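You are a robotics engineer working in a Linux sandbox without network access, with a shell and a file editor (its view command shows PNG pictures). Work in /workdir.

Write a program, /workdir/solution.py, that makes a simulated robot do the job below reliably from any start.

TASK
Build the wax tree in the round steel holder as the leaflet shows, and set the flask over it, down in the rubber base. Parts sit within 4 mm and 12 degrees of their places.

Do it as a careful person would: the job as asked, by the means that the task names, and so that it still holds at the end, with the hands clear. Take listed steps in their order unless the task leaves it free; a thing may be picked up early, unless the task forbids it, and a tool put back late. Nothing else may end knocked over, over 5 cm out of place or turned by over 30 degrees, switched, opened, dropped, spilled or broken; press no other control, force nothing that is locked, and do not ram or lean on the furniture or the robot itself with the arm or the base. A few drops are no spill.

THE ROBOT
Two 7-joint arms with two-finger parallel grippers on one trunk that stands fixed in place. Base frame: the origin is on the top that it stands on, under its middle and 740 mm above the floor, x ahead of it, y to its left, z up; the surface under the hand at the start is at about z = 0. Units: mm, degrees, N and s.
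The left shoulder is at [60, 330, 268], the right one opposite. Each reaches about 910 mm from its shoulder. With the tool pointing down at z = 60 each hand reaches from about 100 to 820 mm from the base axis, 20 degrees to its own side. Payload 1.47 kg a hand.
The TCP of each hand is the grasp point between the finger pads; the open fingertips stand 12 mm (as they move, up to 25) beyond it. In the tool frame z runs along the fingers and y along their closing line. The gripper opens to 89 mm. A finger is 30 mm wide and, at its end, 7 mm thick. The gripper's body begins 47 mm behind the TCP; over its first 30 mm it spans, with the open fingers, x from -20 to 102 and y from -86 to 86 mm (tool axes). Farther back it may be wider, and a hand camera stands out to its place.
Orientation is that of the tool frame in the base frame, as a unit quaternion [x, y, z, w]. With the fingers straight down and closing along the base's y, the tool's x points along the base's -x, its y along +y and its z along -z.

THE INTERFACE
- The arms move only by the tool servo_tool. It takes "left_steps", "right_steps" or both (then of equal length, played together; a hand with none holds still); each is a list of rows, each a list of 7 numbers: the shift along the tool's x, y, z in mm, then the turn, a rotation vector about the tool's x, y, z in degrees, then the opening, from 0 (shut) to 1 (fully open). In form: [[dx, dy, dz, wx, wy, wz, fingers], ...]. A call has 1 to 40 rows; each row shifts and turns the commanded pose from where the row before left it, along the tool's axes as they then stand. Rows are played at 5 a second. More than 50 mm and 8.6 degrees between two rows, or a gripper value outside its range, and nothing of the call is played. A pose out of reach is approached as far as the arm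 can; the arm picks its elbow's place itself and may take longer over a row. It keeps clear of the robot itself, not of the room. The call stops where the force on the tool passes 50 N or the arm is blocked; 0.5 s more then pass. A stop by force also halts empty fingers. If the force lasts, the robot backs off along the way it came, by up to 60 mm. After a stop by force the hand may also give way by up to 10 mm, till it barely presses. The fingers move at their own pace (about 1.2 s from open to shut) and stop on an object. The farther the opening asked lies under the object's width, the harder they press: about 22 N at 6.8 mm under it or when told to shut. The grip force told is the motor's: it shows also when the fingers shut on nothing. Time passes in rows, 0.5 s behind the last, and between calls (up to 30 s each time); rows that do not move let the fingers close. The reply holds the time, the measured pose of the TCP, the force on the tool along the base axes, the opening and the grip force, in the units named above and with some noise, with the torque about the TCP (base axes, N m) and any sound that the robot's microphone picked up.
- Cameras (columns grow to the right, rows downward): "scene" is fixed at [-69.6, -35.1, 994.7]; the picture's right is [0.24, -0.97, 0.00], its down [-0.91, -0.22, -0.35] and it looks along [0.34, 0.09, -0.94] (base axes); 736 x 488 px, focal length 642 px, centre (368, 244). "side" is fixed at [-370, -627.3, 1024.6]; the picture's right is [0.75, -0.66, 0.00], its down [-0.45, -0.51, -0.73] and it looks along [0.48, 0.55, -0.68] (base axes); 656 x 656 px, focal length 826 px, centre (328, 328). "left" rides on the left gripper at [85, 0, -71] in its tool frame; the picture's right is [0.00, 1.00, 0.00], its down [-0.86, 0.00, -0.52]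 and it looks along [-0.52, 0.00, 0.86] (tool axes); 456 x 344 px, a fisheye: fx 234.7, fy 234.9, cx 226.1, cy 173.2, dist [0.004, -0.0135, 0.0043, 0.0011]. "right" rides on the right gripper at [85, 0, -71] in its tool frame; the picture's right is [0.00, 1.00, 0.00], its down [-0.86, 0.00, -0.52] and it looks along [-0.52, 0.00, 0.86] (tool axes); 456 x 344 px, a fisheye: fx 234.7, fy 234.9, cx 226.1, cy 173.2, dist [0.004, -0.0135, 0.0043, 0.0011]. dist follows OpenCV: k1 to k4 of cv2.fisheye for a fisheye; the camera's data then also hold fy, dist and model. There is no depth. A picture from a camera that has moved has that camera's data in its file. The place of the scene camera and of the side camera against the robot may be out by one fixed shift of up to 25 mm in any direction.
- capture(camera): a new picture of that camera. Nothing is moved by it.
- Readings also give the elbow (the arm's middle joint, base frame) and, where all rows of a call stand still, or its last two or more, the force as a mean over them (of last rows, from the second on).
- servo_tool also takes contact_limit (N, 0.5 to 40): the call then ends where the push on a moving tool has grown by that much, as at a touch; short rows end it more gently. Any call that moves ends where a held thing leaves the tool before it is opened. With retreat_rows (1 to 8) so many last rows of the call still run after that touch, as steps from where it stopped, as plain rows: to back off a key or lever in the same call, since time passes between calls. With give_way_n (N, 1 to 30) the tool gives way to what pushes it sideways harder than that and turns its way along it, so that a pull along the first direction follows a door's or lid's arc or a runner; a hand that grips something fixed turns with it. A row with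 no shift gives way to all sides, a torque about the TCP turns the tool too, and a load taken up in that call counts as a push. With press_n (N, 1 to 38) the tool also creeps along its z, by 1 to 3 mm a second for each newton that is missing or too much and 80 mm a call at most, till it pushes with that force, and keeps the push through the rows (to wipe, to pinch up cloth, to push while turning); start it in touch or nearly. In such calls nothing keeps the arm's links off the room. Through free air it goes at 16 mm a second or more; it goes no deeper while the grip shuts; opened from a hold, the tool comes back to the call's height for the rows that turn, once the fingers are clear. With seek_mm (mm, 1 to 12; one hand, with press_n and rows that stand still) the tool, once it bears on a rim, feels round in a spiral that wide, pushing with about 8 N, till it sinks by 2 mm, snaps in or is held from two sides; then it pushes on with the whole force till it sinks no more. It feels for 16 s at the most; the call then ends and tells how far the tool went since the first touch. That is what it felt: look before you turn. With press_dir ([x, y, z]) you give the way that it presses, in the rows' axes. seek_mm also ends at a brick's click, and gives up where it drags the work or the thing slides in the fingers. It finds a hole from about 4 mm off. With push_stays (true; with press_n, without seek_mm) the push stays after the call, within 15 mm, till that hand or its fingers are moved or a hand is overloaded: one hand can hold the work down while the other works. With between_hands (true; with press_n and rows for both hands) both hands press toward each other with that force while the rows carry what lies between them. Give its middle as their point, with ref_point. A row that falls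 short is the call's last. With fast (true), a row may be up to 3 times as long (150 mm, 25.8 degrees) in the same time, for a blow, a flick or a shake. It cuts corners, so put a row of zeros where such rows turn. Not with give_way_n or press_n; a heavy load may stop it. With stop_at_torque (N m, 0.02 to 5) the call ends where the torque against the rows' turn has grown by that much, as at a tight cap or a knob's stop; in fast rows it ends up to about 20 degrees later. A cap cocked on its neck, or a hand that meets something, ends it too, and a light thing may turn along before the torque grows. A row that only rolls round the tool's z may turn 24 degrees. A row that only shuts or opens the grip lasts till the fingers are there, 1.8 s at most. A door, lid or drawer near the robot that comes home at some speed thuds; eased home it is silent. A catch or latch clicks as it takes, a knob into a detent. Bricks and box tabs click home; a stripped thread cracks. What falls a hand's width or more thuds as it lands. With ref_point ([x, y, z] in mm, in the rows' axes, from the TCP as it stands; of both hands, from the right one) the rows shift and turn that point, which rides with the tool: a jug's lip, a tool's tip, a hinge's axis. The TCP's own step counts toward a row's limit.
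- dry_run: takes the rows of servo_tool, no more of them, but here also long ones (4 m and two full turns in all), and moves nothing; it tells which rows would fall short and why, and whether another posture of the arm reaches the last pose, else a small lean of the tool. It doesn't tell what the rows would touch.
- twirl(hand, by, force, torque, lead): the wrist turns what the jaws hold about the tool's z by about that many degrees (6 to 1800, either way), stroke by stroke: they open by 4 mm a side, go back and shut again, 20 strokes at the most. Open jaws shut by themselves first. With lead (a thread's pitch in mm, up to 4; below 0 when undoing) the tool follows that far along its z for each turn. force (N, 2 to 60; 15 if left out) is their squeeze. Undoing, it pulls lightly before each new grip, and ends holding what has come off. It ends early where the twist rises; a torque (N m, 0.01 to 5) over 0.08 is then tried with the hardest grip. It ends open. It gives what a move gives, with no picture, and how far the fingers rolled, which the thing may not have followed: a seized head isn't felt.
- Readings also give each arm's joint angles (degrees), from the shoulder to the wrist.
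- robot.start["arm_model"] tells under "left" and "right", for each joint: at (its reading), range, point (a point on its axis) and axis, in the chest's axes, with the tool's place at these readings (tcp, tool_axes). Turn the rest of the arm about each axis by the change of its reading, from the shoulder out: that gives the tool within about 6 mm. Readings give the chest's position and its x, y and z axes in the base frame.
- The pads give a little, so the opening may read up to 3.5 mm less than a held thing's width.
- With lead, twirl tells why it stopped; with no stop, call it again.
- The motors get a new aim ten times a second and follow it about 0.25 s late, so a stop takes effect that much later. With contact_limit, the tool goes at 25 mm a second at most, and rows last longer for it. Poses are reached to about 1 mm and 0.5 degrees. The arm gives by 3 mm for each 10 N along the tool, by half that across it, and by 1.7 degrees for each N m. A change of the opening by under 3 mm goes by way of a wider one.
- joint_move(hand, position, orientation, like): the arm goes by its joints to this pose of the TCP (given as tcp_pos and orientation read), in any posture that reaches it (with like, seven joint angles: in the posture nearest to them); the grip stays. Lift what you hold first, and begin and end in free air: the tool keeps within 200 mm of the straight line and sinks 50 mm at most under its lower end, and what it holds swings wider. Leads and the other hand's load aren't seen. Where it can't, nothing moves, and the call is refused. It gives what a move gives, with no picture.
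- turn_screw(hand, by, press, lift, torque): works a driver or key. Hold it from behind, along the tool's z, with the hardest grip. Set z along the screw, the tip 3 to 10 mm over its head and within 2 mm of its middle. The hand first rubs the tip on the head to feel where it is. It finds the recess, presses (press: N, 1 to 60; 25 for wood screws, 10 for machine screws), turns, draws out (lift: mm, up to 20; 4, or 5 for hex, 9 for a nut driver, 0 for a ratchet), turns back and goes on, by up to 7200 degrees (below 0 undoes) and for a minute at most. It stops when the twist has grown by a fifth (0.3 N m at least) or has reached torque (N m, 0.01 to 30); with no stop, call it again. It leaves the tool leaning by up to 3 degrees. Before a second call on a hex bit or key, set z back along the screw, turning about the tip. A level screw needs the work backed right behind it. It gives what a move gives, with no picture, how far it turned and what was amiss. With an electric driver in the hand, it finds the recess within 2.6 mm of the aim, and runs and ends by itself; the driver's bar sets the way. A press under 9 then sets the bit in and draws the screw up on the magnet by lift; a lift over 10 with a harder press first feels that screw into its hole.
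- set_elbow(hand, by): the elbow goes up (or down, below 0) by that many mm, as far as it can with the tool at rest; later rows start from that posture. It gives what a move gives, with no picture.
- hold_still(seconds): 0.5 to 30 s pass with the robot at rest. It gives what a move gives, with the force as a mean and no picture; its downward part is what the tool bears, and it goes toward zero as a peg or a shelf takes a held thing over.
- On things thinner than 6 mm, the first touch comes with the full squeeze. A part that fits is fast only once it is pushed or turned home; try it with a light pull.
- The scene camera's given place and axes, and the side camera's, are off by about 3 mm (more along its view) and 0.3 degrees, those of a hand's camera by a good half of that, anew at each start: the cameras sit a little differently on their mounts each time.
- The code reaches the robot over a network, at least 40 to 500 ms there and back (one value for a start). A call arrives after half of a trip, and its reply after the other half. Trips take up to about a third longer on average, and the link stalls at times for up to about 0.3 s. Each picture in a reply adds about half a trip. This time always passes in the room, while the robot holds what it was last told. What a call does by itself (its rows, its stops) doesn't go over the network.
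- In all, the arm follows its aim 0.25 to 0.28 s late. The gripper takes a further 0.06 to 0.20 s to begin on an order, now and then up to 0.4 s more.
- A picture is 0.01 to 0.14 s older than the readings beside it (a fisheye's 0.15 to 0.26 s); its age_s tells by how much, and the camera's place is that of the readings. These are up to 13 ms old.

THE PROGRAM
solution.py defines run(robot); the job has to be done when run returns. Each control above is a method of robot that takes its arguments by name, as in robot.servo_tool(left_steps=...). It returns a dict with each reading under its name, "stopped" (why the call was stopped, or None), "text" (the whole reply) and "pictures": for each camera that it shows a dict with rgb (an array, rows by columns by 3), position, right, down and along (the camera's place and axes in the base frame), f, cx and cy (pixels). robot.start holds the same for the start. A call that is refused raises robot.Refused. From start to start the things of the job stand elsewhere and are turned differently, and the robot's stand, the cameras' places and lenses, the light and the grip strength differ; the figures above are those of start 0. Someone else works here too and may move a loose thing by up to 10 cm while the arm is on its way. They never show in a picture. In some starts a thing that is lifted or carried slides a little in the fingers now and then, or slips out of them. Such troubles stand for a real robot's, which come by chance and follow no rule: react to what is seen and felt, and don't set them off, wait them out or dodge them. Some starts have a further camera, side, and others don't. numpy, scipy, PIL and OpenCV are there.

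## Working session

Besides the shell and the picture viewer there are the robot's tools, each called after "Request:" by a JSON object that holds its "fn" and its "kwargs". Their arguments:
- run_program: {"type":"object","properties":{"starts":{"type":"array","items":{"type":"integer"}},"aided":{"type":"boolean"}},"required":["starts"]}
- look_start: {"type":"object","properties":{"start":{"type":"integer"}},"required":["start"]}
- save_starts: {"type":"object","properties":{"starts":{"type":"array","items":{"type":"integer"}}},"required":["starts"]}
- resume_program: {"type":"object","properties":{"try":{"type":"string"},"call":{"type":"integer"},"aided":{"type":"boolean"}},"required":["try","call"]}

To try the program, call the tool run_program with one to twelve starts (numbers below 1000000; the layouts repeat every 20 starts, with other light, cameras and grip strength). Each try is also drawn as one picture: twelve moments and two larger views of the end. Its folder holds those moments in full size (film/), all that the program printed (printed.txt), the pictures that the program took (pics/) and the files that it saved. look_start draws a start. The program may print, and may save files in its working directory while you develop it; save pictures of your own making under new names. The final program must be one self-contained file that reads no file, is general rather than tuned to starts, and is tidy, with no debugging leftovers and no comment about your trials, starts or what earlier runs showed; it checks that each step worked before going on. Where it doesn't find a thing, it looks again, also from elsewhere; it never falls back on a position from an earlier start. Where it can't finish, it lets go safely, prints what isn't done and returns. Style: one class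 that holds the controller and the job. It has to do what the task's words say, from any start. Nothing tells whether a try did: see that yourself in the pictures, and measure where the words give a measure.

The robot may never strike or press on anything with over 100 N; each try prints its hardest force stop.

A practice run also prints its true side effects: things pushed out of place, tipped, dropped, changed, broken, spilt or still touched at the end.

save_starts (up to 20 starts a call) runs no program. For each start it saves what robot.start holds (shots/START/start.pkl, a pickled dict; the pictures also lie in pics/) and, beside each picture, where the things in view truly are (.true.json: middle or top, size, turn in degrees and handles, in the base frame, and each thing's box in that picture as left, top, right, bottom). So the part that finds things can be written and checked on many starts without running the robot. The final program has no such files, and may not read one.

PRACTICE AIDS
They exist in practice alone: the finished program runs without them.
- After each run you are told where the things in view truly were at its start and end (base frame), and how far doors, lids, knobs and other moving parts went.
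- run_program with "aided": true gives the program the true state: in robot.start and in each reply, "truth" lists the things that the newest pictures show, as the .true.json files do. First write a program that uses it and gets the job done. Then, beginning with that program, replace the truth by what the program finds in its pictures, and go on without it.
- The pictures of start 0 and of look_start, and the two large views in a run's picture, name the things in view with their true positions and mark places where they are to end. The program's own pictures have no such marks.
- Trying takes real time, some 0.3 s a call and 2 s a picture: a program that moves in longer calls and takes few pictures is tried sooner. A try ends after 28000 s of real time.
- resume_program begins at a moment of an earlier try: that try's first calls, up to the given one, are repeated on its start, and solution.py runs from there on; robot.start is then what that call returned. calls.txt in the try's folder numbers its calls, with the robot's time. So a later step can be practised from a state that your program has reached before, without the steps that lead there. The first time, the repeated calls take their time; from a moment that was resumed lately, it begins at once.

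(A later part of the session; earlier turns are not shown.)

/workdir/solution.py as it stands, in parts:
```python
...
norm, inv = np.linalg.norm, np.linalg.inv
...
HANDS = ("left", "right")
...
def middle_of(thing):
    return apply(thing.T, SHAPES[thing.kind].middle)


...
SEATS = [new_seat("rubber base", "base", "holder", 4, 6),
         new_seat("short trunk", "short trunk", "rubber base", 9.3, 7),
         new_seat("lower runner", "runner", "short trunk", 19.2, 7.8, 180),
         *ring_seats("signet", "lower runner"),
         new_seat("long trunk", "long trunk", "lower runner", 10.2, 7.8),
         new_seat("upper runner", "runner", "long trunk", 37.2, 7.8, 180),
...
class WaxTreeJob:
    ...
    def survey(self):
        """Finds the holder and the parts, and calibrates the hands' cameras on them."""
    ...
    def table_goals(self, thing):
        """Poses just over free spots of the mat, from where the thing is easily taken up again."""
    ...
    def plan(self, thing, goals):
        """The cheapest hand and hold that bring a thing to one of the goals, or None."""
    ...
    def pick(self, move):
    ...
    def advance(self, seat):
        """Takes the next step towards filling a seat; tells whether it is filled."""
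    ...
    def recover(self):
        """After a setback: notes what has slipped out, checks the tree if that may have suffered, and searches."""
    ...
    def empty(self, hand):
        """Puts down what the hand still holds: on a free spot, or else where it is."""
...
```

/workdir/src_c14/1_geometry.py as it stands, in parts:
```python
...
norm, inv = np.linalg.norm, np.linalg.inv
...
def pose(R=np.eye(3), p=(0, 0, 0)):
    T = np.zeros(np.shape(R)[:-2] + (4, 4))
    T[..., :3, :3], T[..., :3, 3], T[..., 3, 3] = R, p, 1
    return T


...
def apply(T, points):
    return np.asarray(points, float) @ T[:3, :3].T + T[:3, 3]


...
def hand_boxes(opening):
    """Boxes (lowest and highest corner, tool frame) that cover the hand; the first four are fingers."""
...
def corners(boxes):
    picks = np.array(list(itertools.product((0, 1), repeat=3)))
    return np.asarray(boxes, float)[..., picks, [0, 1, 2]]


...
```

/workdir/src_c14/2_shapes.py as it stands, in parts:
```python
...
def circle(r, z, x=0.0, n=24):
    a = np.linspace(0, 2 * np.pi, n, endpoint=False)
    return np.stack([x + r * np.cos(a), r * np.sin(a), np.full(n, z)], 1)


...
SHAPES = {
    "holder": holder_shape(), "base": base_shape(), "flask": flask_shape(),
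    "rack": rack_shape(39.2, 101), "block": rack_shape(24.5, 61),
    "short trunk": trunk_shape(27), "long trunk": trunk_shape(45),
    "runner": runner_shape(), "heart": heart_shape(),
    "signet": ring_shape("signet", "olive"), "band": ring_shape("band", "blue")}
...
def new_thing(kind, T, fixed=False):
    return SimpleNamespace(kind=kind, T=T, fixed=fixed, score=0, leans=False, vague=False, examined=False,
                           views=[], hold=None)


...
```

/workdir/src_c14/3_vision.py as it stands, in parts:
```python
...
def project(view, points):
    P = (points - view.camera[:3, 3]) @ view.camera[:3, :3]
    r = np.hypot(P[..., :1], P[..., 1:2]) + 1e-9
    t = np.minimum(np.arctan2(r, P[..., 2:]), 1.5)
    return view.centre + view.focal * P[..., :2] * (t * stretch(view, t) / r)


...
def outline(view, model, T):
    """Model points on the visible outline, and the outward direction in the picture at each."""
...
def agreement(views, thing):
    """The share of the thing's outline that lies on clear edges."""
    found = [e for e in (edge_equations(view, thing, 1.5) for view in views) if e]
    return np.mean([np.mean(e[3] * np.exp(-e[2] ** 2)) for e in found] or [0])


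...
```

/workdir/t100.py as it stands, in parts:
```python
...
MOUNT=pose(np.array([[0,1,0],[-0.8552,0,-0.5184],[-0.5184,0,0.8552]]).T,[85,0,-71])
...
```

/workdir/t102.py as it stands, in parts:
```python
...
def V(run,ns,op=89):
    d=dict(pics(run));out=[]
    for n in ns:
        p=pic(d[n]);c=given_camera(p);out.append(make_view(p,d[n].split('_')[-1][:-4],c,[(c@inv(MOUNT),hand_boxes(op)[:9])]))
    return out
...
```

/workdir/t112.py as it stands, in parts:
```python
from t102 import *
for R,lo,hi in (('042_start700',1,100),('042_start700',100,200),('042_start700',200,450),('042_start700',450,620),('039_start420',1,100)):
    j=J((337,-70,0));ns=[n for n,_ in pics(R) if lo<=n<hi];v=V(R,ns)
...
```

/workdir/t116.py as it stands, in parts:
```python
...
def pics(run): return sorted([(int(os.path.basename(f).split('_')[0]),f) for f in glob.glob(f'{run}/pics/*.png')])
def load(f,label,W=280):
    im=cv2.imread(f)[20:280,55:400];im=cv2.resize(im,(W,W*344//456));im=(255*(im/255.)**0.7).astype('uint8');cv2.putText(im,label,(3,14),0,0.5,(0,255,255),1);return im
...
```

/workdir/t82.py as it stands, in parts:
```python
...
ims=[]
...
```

View /workdir/v/a.png

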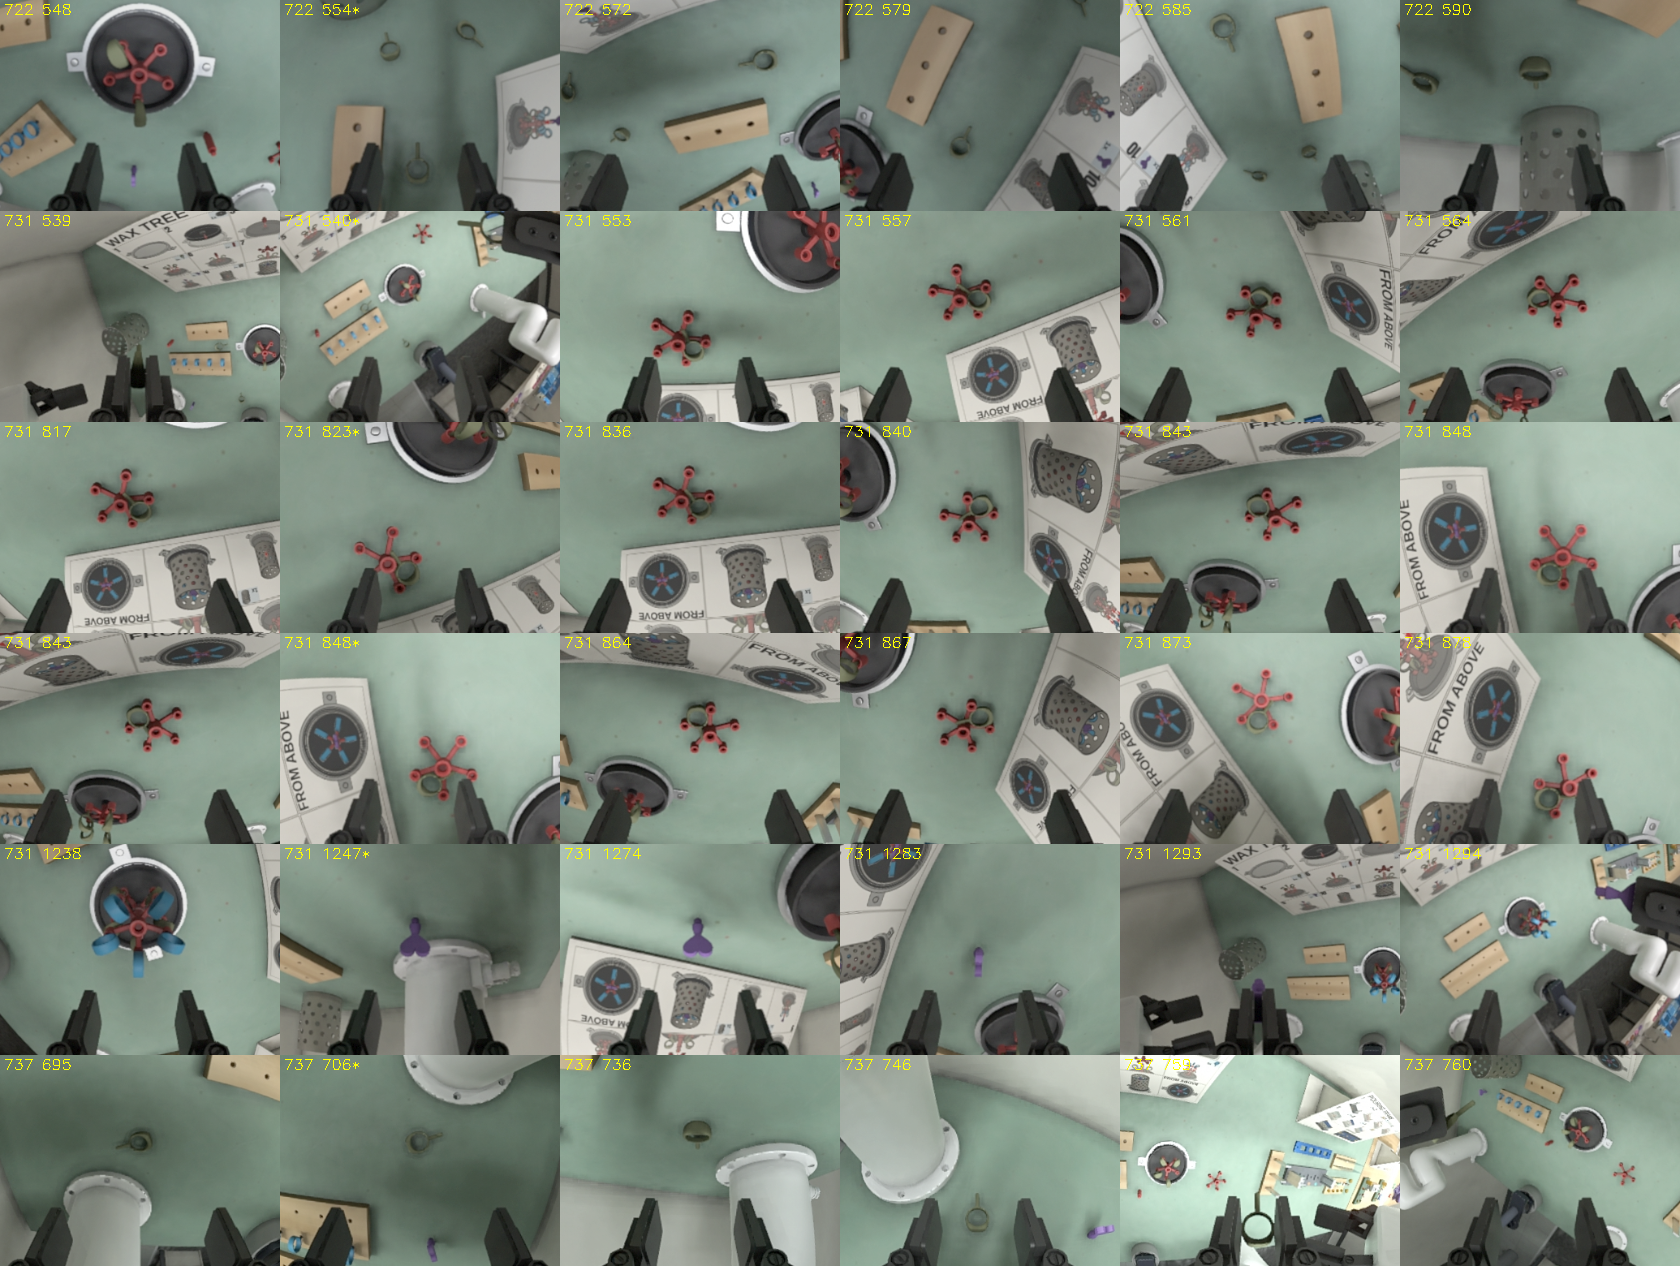

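View /workdir/v/b.png

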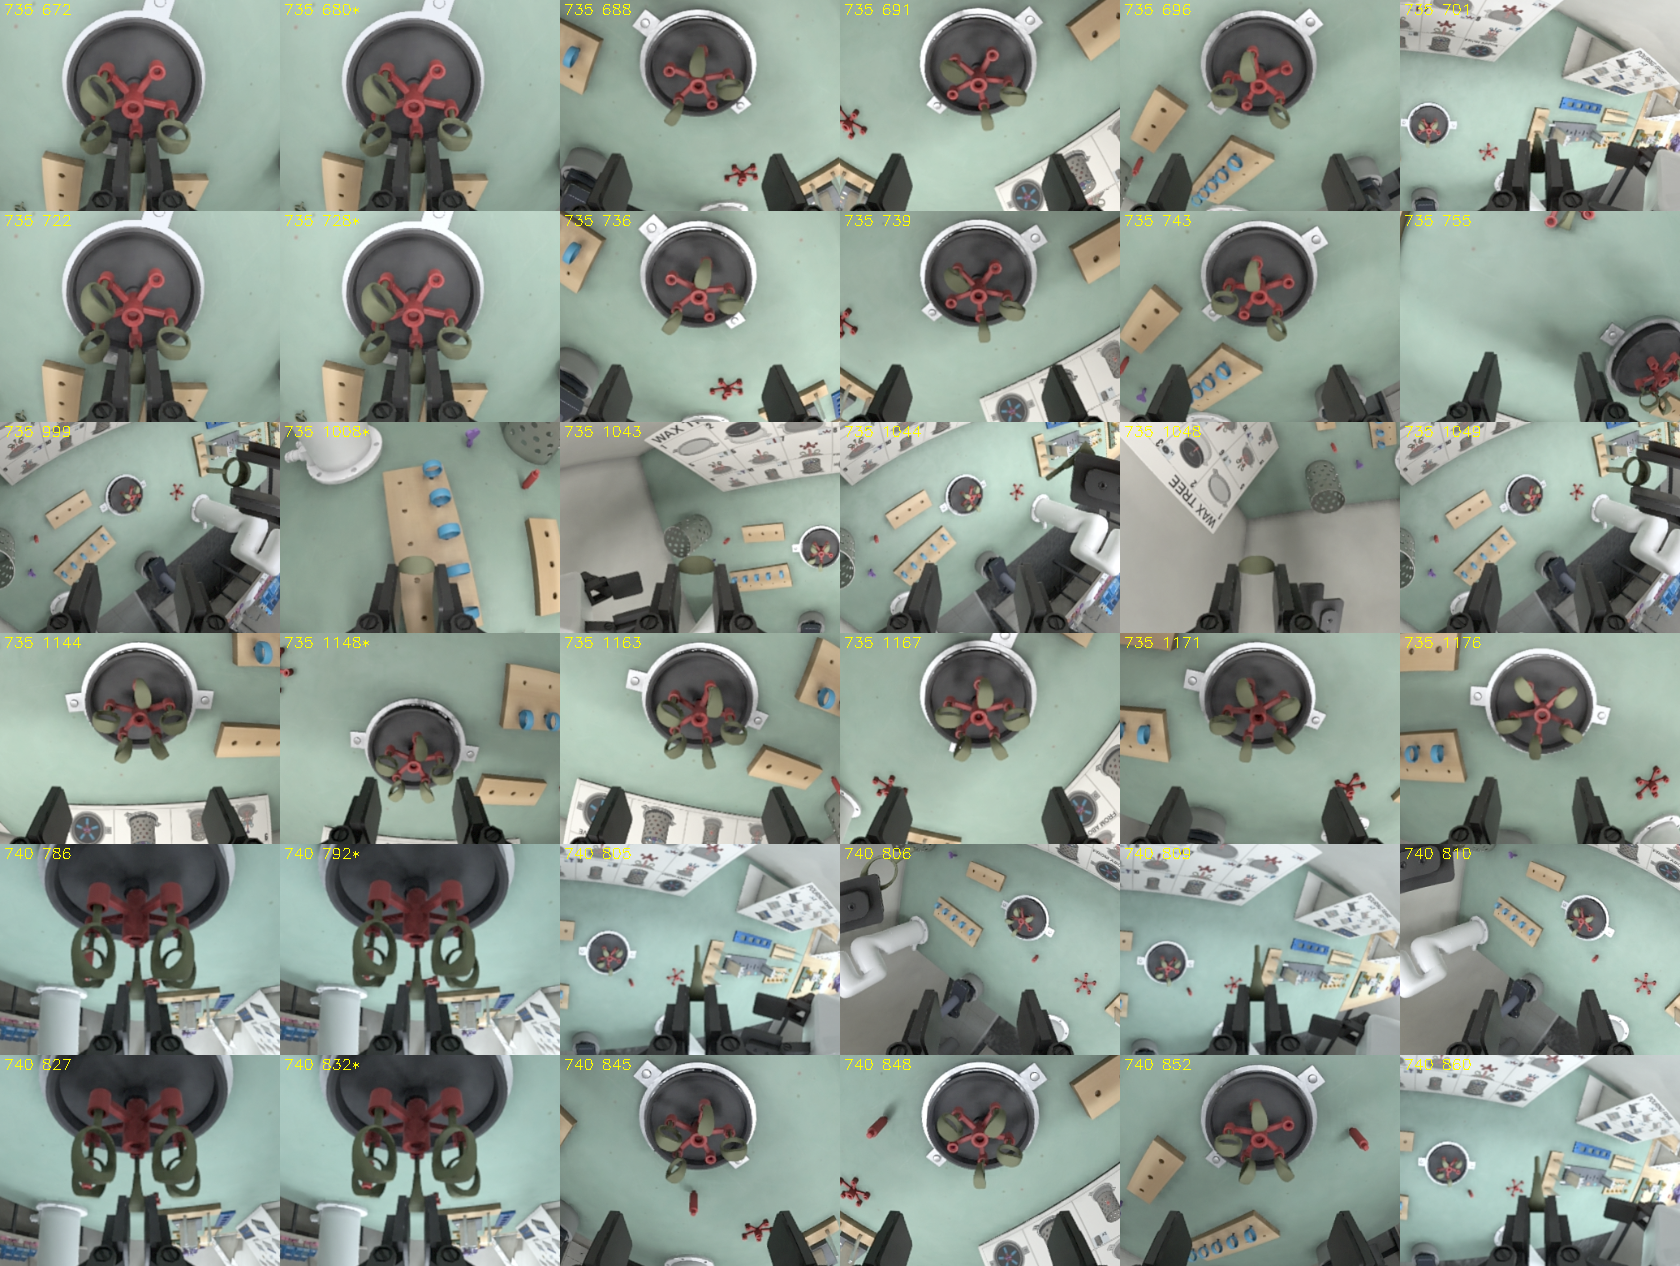

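```bash
cd /workdir; python - <<'E'
import cv2,numpy as np
cv2.imwrite('v/m.png',np.vstack([cv2.imread(f'runs/043_start{s}/film.png')[:600] for s in (720,740)]))
E
```

```text
(no output)
```

View /workdir/v/m.png

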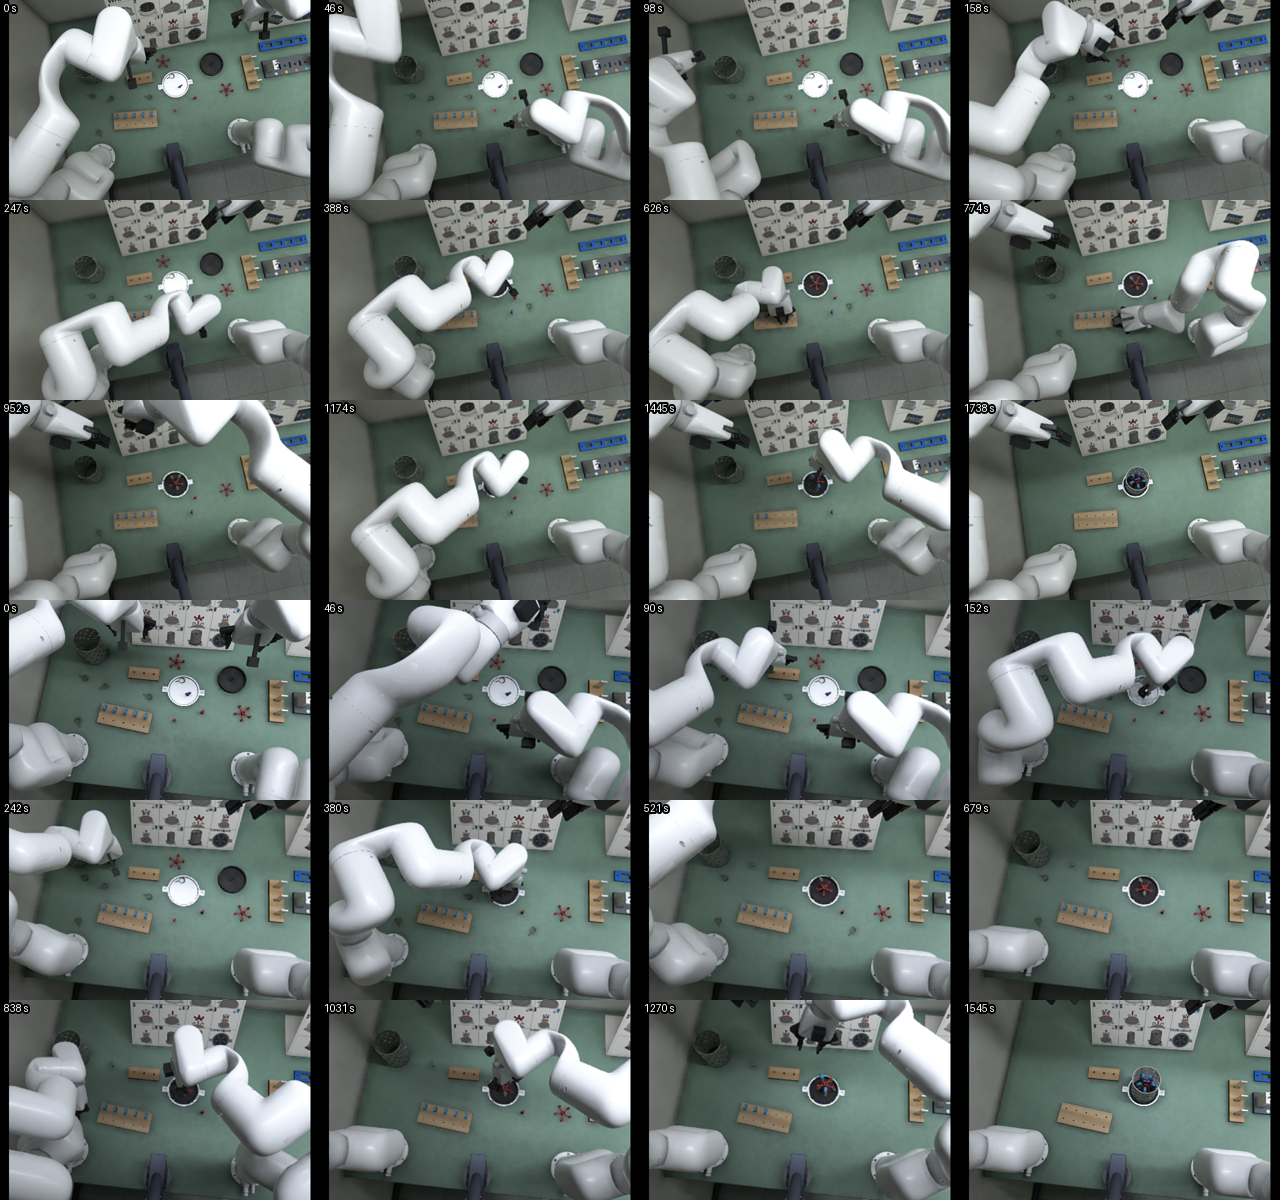

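```bash
cd /workdir; cp solution.py solution_043.py; cp -r src src_c15; cat >> solution.py <<'E'


class Staged(WaxTreeJob):
    def strays(self, seat):
        return []

    def seat_goals(self, seat):
        return []

    def loose(self, kind=None):
        things = super().loose(kind)
        return [t for t in things if norm(middle_of(t)[:2] - [350, 335]) < 30] if kind == "signet" else things

    def tell(self, what):
        print(round(self.readings["time_s"]), what, [load and load.kind for load in self.load.values()],
              [(t.kind, middle_of(t).round().tolist(), round(float(t.score), 2))
               for t in self.things if t.kind in ("flask", "signet")])


def run(robot):
    job = Staged(robot)
    job.survey()
    job.tell("survey")
    while job.readings["time_s"] < 400 and (job.loose("signet") or any(job.load.values())):
        try:
            job.advance(SEATS[3])
            job.tell("step")
        except Exception as setback:
            job.tell(repr(setback))
            job.recover()
    for flask in job.loose("flask"):
        move = job.plan(flask, job.table_goals(flask))
        job.pick(move)
        job.tell("flask taken again")
    for hand in HANDS:
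        job.empty(hand)
    job.tell("end")
E
python -c "import solution"
```

```text
(no output)
```

Request:
{"fn": "run_program", "kwargs": {"starts": [700], "aided": true}}

```text
start 700: the program ran to its end; ended at 279 s after 227 calls; force stops 0; side effects: none; picture: runs/044_start700/film.png
truly, at the start (base frame, mm): rubber sprue base middle [404.0, -260.0, 10.0], turned -164.0 degrees; short wax trunk middle [214.0, -45.0, 14.0], turned -148.0 degrees; wax runner middle [462.0, -31.0, 9.0], turned 81.0 degrees; green signet pattern middle [168.0, 325.0, 4.0], turned 110.0 degrees; green signet pattern middle [354.0, 339.0, 4.0], turned -20.0 degrees; green signet pattern middle [322.0, 253.0, 4.0], turned 27.0 degrees; green signet pattern middle [377.0, -53.0, 8.0], turned 16.0 degrees; green signet pattern middle [302.0, 71.0, 4.0], turned -19.0 degrees; long wax trunk middle [255.0, -149.0, 23.0], turned -2.0 degrees; wax runner middle [273.0, -306.0, 9.0], turned 119.0 degrees; blue band pattern middle [231.0, 224.0, 25.0], turned -6.0 degrees; blue band pattern middle [227.0, 185.0, 25.0], turned -6.0 degrees; blue band pattern middle [223.0, 145.0, 25.0], turned -6.0 degrees; blue band pattern middle [218.0, 105.0, 25.0], turned -6.0 degrees; blue band pattern middle [214.0, 65.0, 25.0], turned -6.0 degrees; purple heart pattern middle [320.0, -87.0, 22.0], turned 112.0 degrees
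truly, at the end (base frame, mm): rubber sprue base middle [404.0, -260.0, 10.0], turned -164.0 degrees; short wax trunk middle [214.0, -45.0, 14.0], turned -148.0 degrees; wax runner middle [462.0, -31.0, 9.0], turned 81.0 degrees; green signet pattern middle [168.0, 325.0, 4.0], turned 110.0 degrees; green signet pattern middle [179.0, 108.0, 26.0], turned -90.0 degrees; green signet pattern middle [322.0, 253.0, 4.0], turned 27.0 degrees; green signet pattern middle [377.0, -53.0, 8.0], turned 16.0 degrees; green signet pattern middle [302.0, 71.0, 4.0], turned -19.0 degrees; long wax trunk middle [255.0, -149.0, 23.0], turned -2.0 degrees; wax runner middle [273.0, -306.0, 9.0], turned 119.0 degrees; blue band pattern middle [231.0, 224.0, 25.0], turned -6.0 degrees; blue band pattern middle [227.0, 185.0, 25.0], turned -6.0 degrees; blue band pattern middle [223.0, 145.0, 25.0], turned -6.0 degrees; blue band pattern middle [218.0, 105.0, 25.0], turned -6.0 degrees; blue band pattern middle [214.0, 65.0, 25.0], turned -6.0 degrees; purple heart pattern middle [320.0, -87.0, 22.0], turned 112.0 degrees
185 survey [None, None] [('flask', [461.0, 311.0, 65.0], 0.76), ('signet', [354.0, 335.0, 4.0], 0.95), ('signet', [177.0, 329.0, 4.0], 0.94), ('signet', [327.0, 250.0, 4.0], 0.95), ('signet', [298.0, 66.0, 4.0], 0.96), ('signet', [379.0, -59.0, 8.0], 0.93)]
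211 step ['signet', None] [('flask', [460.0, 308.0, 65.0], 0.81), ('signet', [177.0, 329.0, 4.0], 0.94), ('signet', [327.0, 250.0, 4.0], 0.95), ('signet', [298.0, 66.0, 4.0], 0.96), ('signet', [379.0, -59.0, 8.0], 0.93)]
250 step [None, None] [('flask', [460.0, 308.0, 65.0], 0.81), ('signet', [177.0, 329.0, 4.0], 0.94), ('signet', [327.0, 250.0, 4.0], 0.95), ('signet', [298.0, 66.0, 4.0], 0.96), ('signet', [379.0, -59.0, 8.0], 0.93), ('signet', [180.0, 108.0, 33.0], 0.93)]
267 flask taken again ['flask', None] [('signet', [177.0, 329.0, 4.0], 0.94), ('signet', [326.0, 247.0, 4.0], 0.96), ('signet', [298.0, 66.0, 4.0], 0.96), ('signet', [379.0, -59.0, 8.0], 0.93), ('signet', [180.0, 108.0, 33.0], 0.93)]
278 end [None, None] [('signet', [177.0, 329.0, 4.0], 0.94), ('signet', [326.0, 247.0, 4.0], 0.96), ('signet', [298.0, 66.0, 4.0], 0.96), ('signet', [379.0, -59.0, 8.0], 0.93), ('signet', [180.0, 108.0, 33.0], 0.93), ('flask', [489.0, 300.0, 65.0], 0.89)]
```

```bash
cd /workdir; cp solution_043.py solution.py; cmp solution.py runs/043_start720/solution.py && echo restored; cat runs/044_start700/printed.txt
```

```text
restored
185 survey [None, None] [('flask', [461.0, 311.0, 65.0], 0.76), ('signet', [354.0, 335.0, 4.0], 0.95), ('signet', [177.0, 329.0, 4.0], 0.94), ('signet', [327.0, 250.0, 4.0], 0.95), ('signet', [298.0, 66.0, 4.0], 0.96), ('signet', [379.0, -59.0, 8.0], 0.93)]
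211 step ['signet', None] [('flask', [460.0, 308.0, 65.0], 0.81), ('signet', [177.0, 329.0, 4.0], 0.94), ('signet', [327.0, 250.0, 4.0], 0.95), ('signet', [298.0, 66.0, 4.0], 0.96), ('signet', [379.0, -59.0, 8.0], 0.93)]
250 step [None, None] [('flask', [460.0, 308.0, 65.0], 0.81), ('signet', [177.0, 329.0, 4.0], 0.94), ('signet', [327.0, 250.0, 4.0], 0.95), ('signet', [298.0, 66.0, 4.0], 0.96), ('signet', [379.0, -59.0, 8.0], 0.93), ('signet', [180.0, 108.0, 33.0], 0.93)]
267 flask taken again ['flask', None] [('signet', [177.0, 329.0, 4.0], 0.94), ('signet', [326.0, 247.0, 4.0], 0.96), ('signet', [298.0, 66.0, 4.0], 0.96), ('signet', [379.0, -59.0, 8.0], 0.93), ('signet', [180.0, 108.0, 33.0], 0.93)]
278 end [None, None] [('signet', [177.0, 329.0, 4.0], 0.94), ('signet', [326.0, 247.0, 4.0], 0.96), ('signet', [298.0, 66.0, 4.0], 0.96), ('signet', [379.0, -59.0, 8.0], 0.93), ('signet', [180.0, 108.0, 33.0], 0.93), ('flask', [489.0, 300.0, 65.0], 0.89)]
```

```bash
cd /workdir; cat > t117.py <<'E'
from t102 import *
R='042_start700';ims=[]
for n,f in pics(R):
    if not 0<n<125: continue
    v=V(R,[n]);T=v[0].camera@inv(MOUNT)
    low=apply(T,corners(hand_boxes(89)).reshape(-1,3))[:,2].min()
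    print(n,f[-9:-4],'tcp',T[:3,3],'lowest %.0f'%low,['%.2f'%agreement(v,new_thing('flask',pose(p=p))) for p in ((461,309,0),(404,258,0))])
    if n<102:
        im=cv2.imread(f);im=(255*(im/255.)**0.7).astype('uint8')
        for p,c in (((461,309,0),(0,0,255)),((404,258,0),(0,255,255))):
            P,_=outline(v[0],SHAPES['flask'],pose(p=p))
            for q in project(v[0],P+p)[::3]:
                if 0<q[0]<455 and 0<q[1]<343: cv2.circle(im,(int(q[0]),int(q[1])),1,c,-1)
        cv2.putText(im,str(n),(3,14),0,0.5,(0,255,255),1);ims.append(cv2.resize(im,(342,258)))
while len(ims)%5: ims.append(ims[0]*0)
cv2.imwrite('v/m.png',np.vstack([np.hstack(ims[i:i+5]) for i in range(0,len(ims),5)]))
E
python t117.py; for r in 042 044; do head -100 runs/${r}_start700/calls.txt | awk '{printf substr($4,1,1)}'; echo; done
```

```text
19 right tcp [299.1 -19.1 245. ] lowest 230 ['0.39', '0.05']
22 right tcp [376.5 -69.5 179.3] lowest 164 ['0.18', '0.03']
26 right tcp [ 386.2 -226.7  179.4] lowest 164 ['0.00', '0.03']
32 right tcp [ 205.7 -268.8  198.8] lowest 187 ['0.00', '0.00']
36 right tcp [ 139.6 -128.5  206.5] lowest 193 ['0.00', '0.00']
51 _left tcp [139.  108.7 206.9] lowest 193 ['0.00', '0.00']
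60 _left tcp [208.8 297.7 206.8] lowest 193 ['0.00', '0.00']
80 _left tcp [285.1 352.9 185.7] lowest 171 ['0.62', '0.15']
85 _left tcp [452.  378.5 315.7] lowest 297 ['0.59', '0.21']
89 _left tcp [377.  307.5 179.3] lowest 164 ['0.07', '0.50']
93 _left tcp [376.3 118.6 179.4] lowest 164 ['0.09', '0.68']
96 _left tcp [338.6 162.7 315.2] lowest 300 ['0.11', '0.66']
101 _left tcp [333.3 -13.6  93.9] lowest 77 ['0.00', '0.00']
113 _left tcp [333.7 -79.7 118.3] lowest 101 ['0.07', '0.54']
118 _left tcp [296.9 -69.2 112.4] lowest 100 ['0.00', '0.00']
124 _left tcp [ 335.5 -124.2   94.3] lowest 78 ['0.00', '0.00']
jjjjjjjjjjjjjshcjhcjhcjjjhcjhcjjjjjjjjjjshcjjjjjhcjjjjjjjjjjsjhcjjhcjjhcjhcjhcjjhcjjjjjjjjhcjjhcjjjh
jjjjjjjjjjjjjshcjhcjhcjjjhcjhcjjjjjjjjjjshcjjjjjhcjjjjjjjjjjsjhcjjhcjjhcjhcjhcjjhcjjjjjjjhcjjhcjjjhc
```

View /workdir/v/m.png

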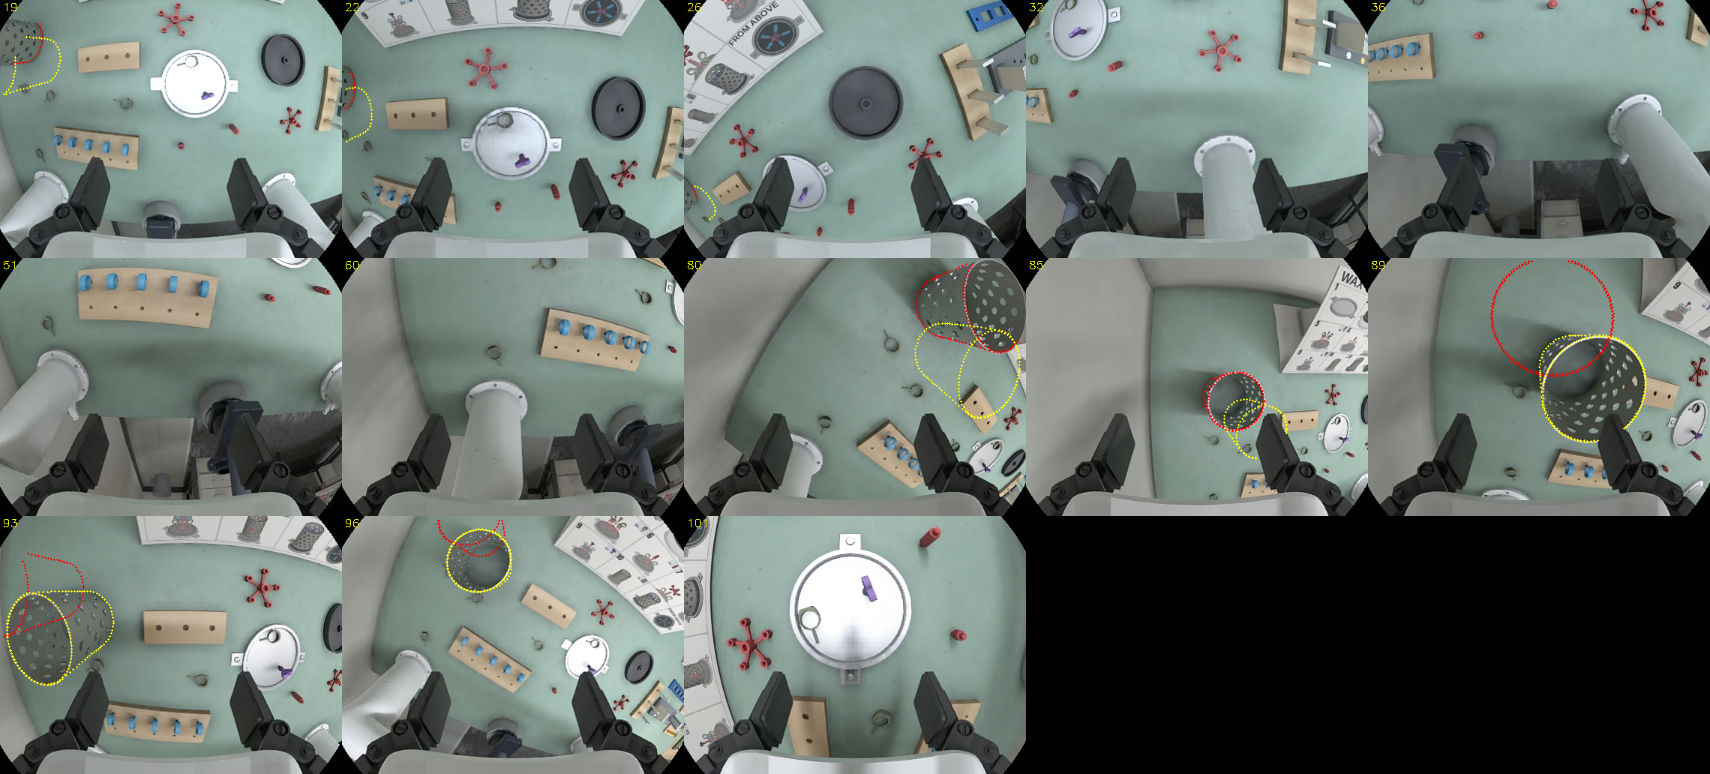

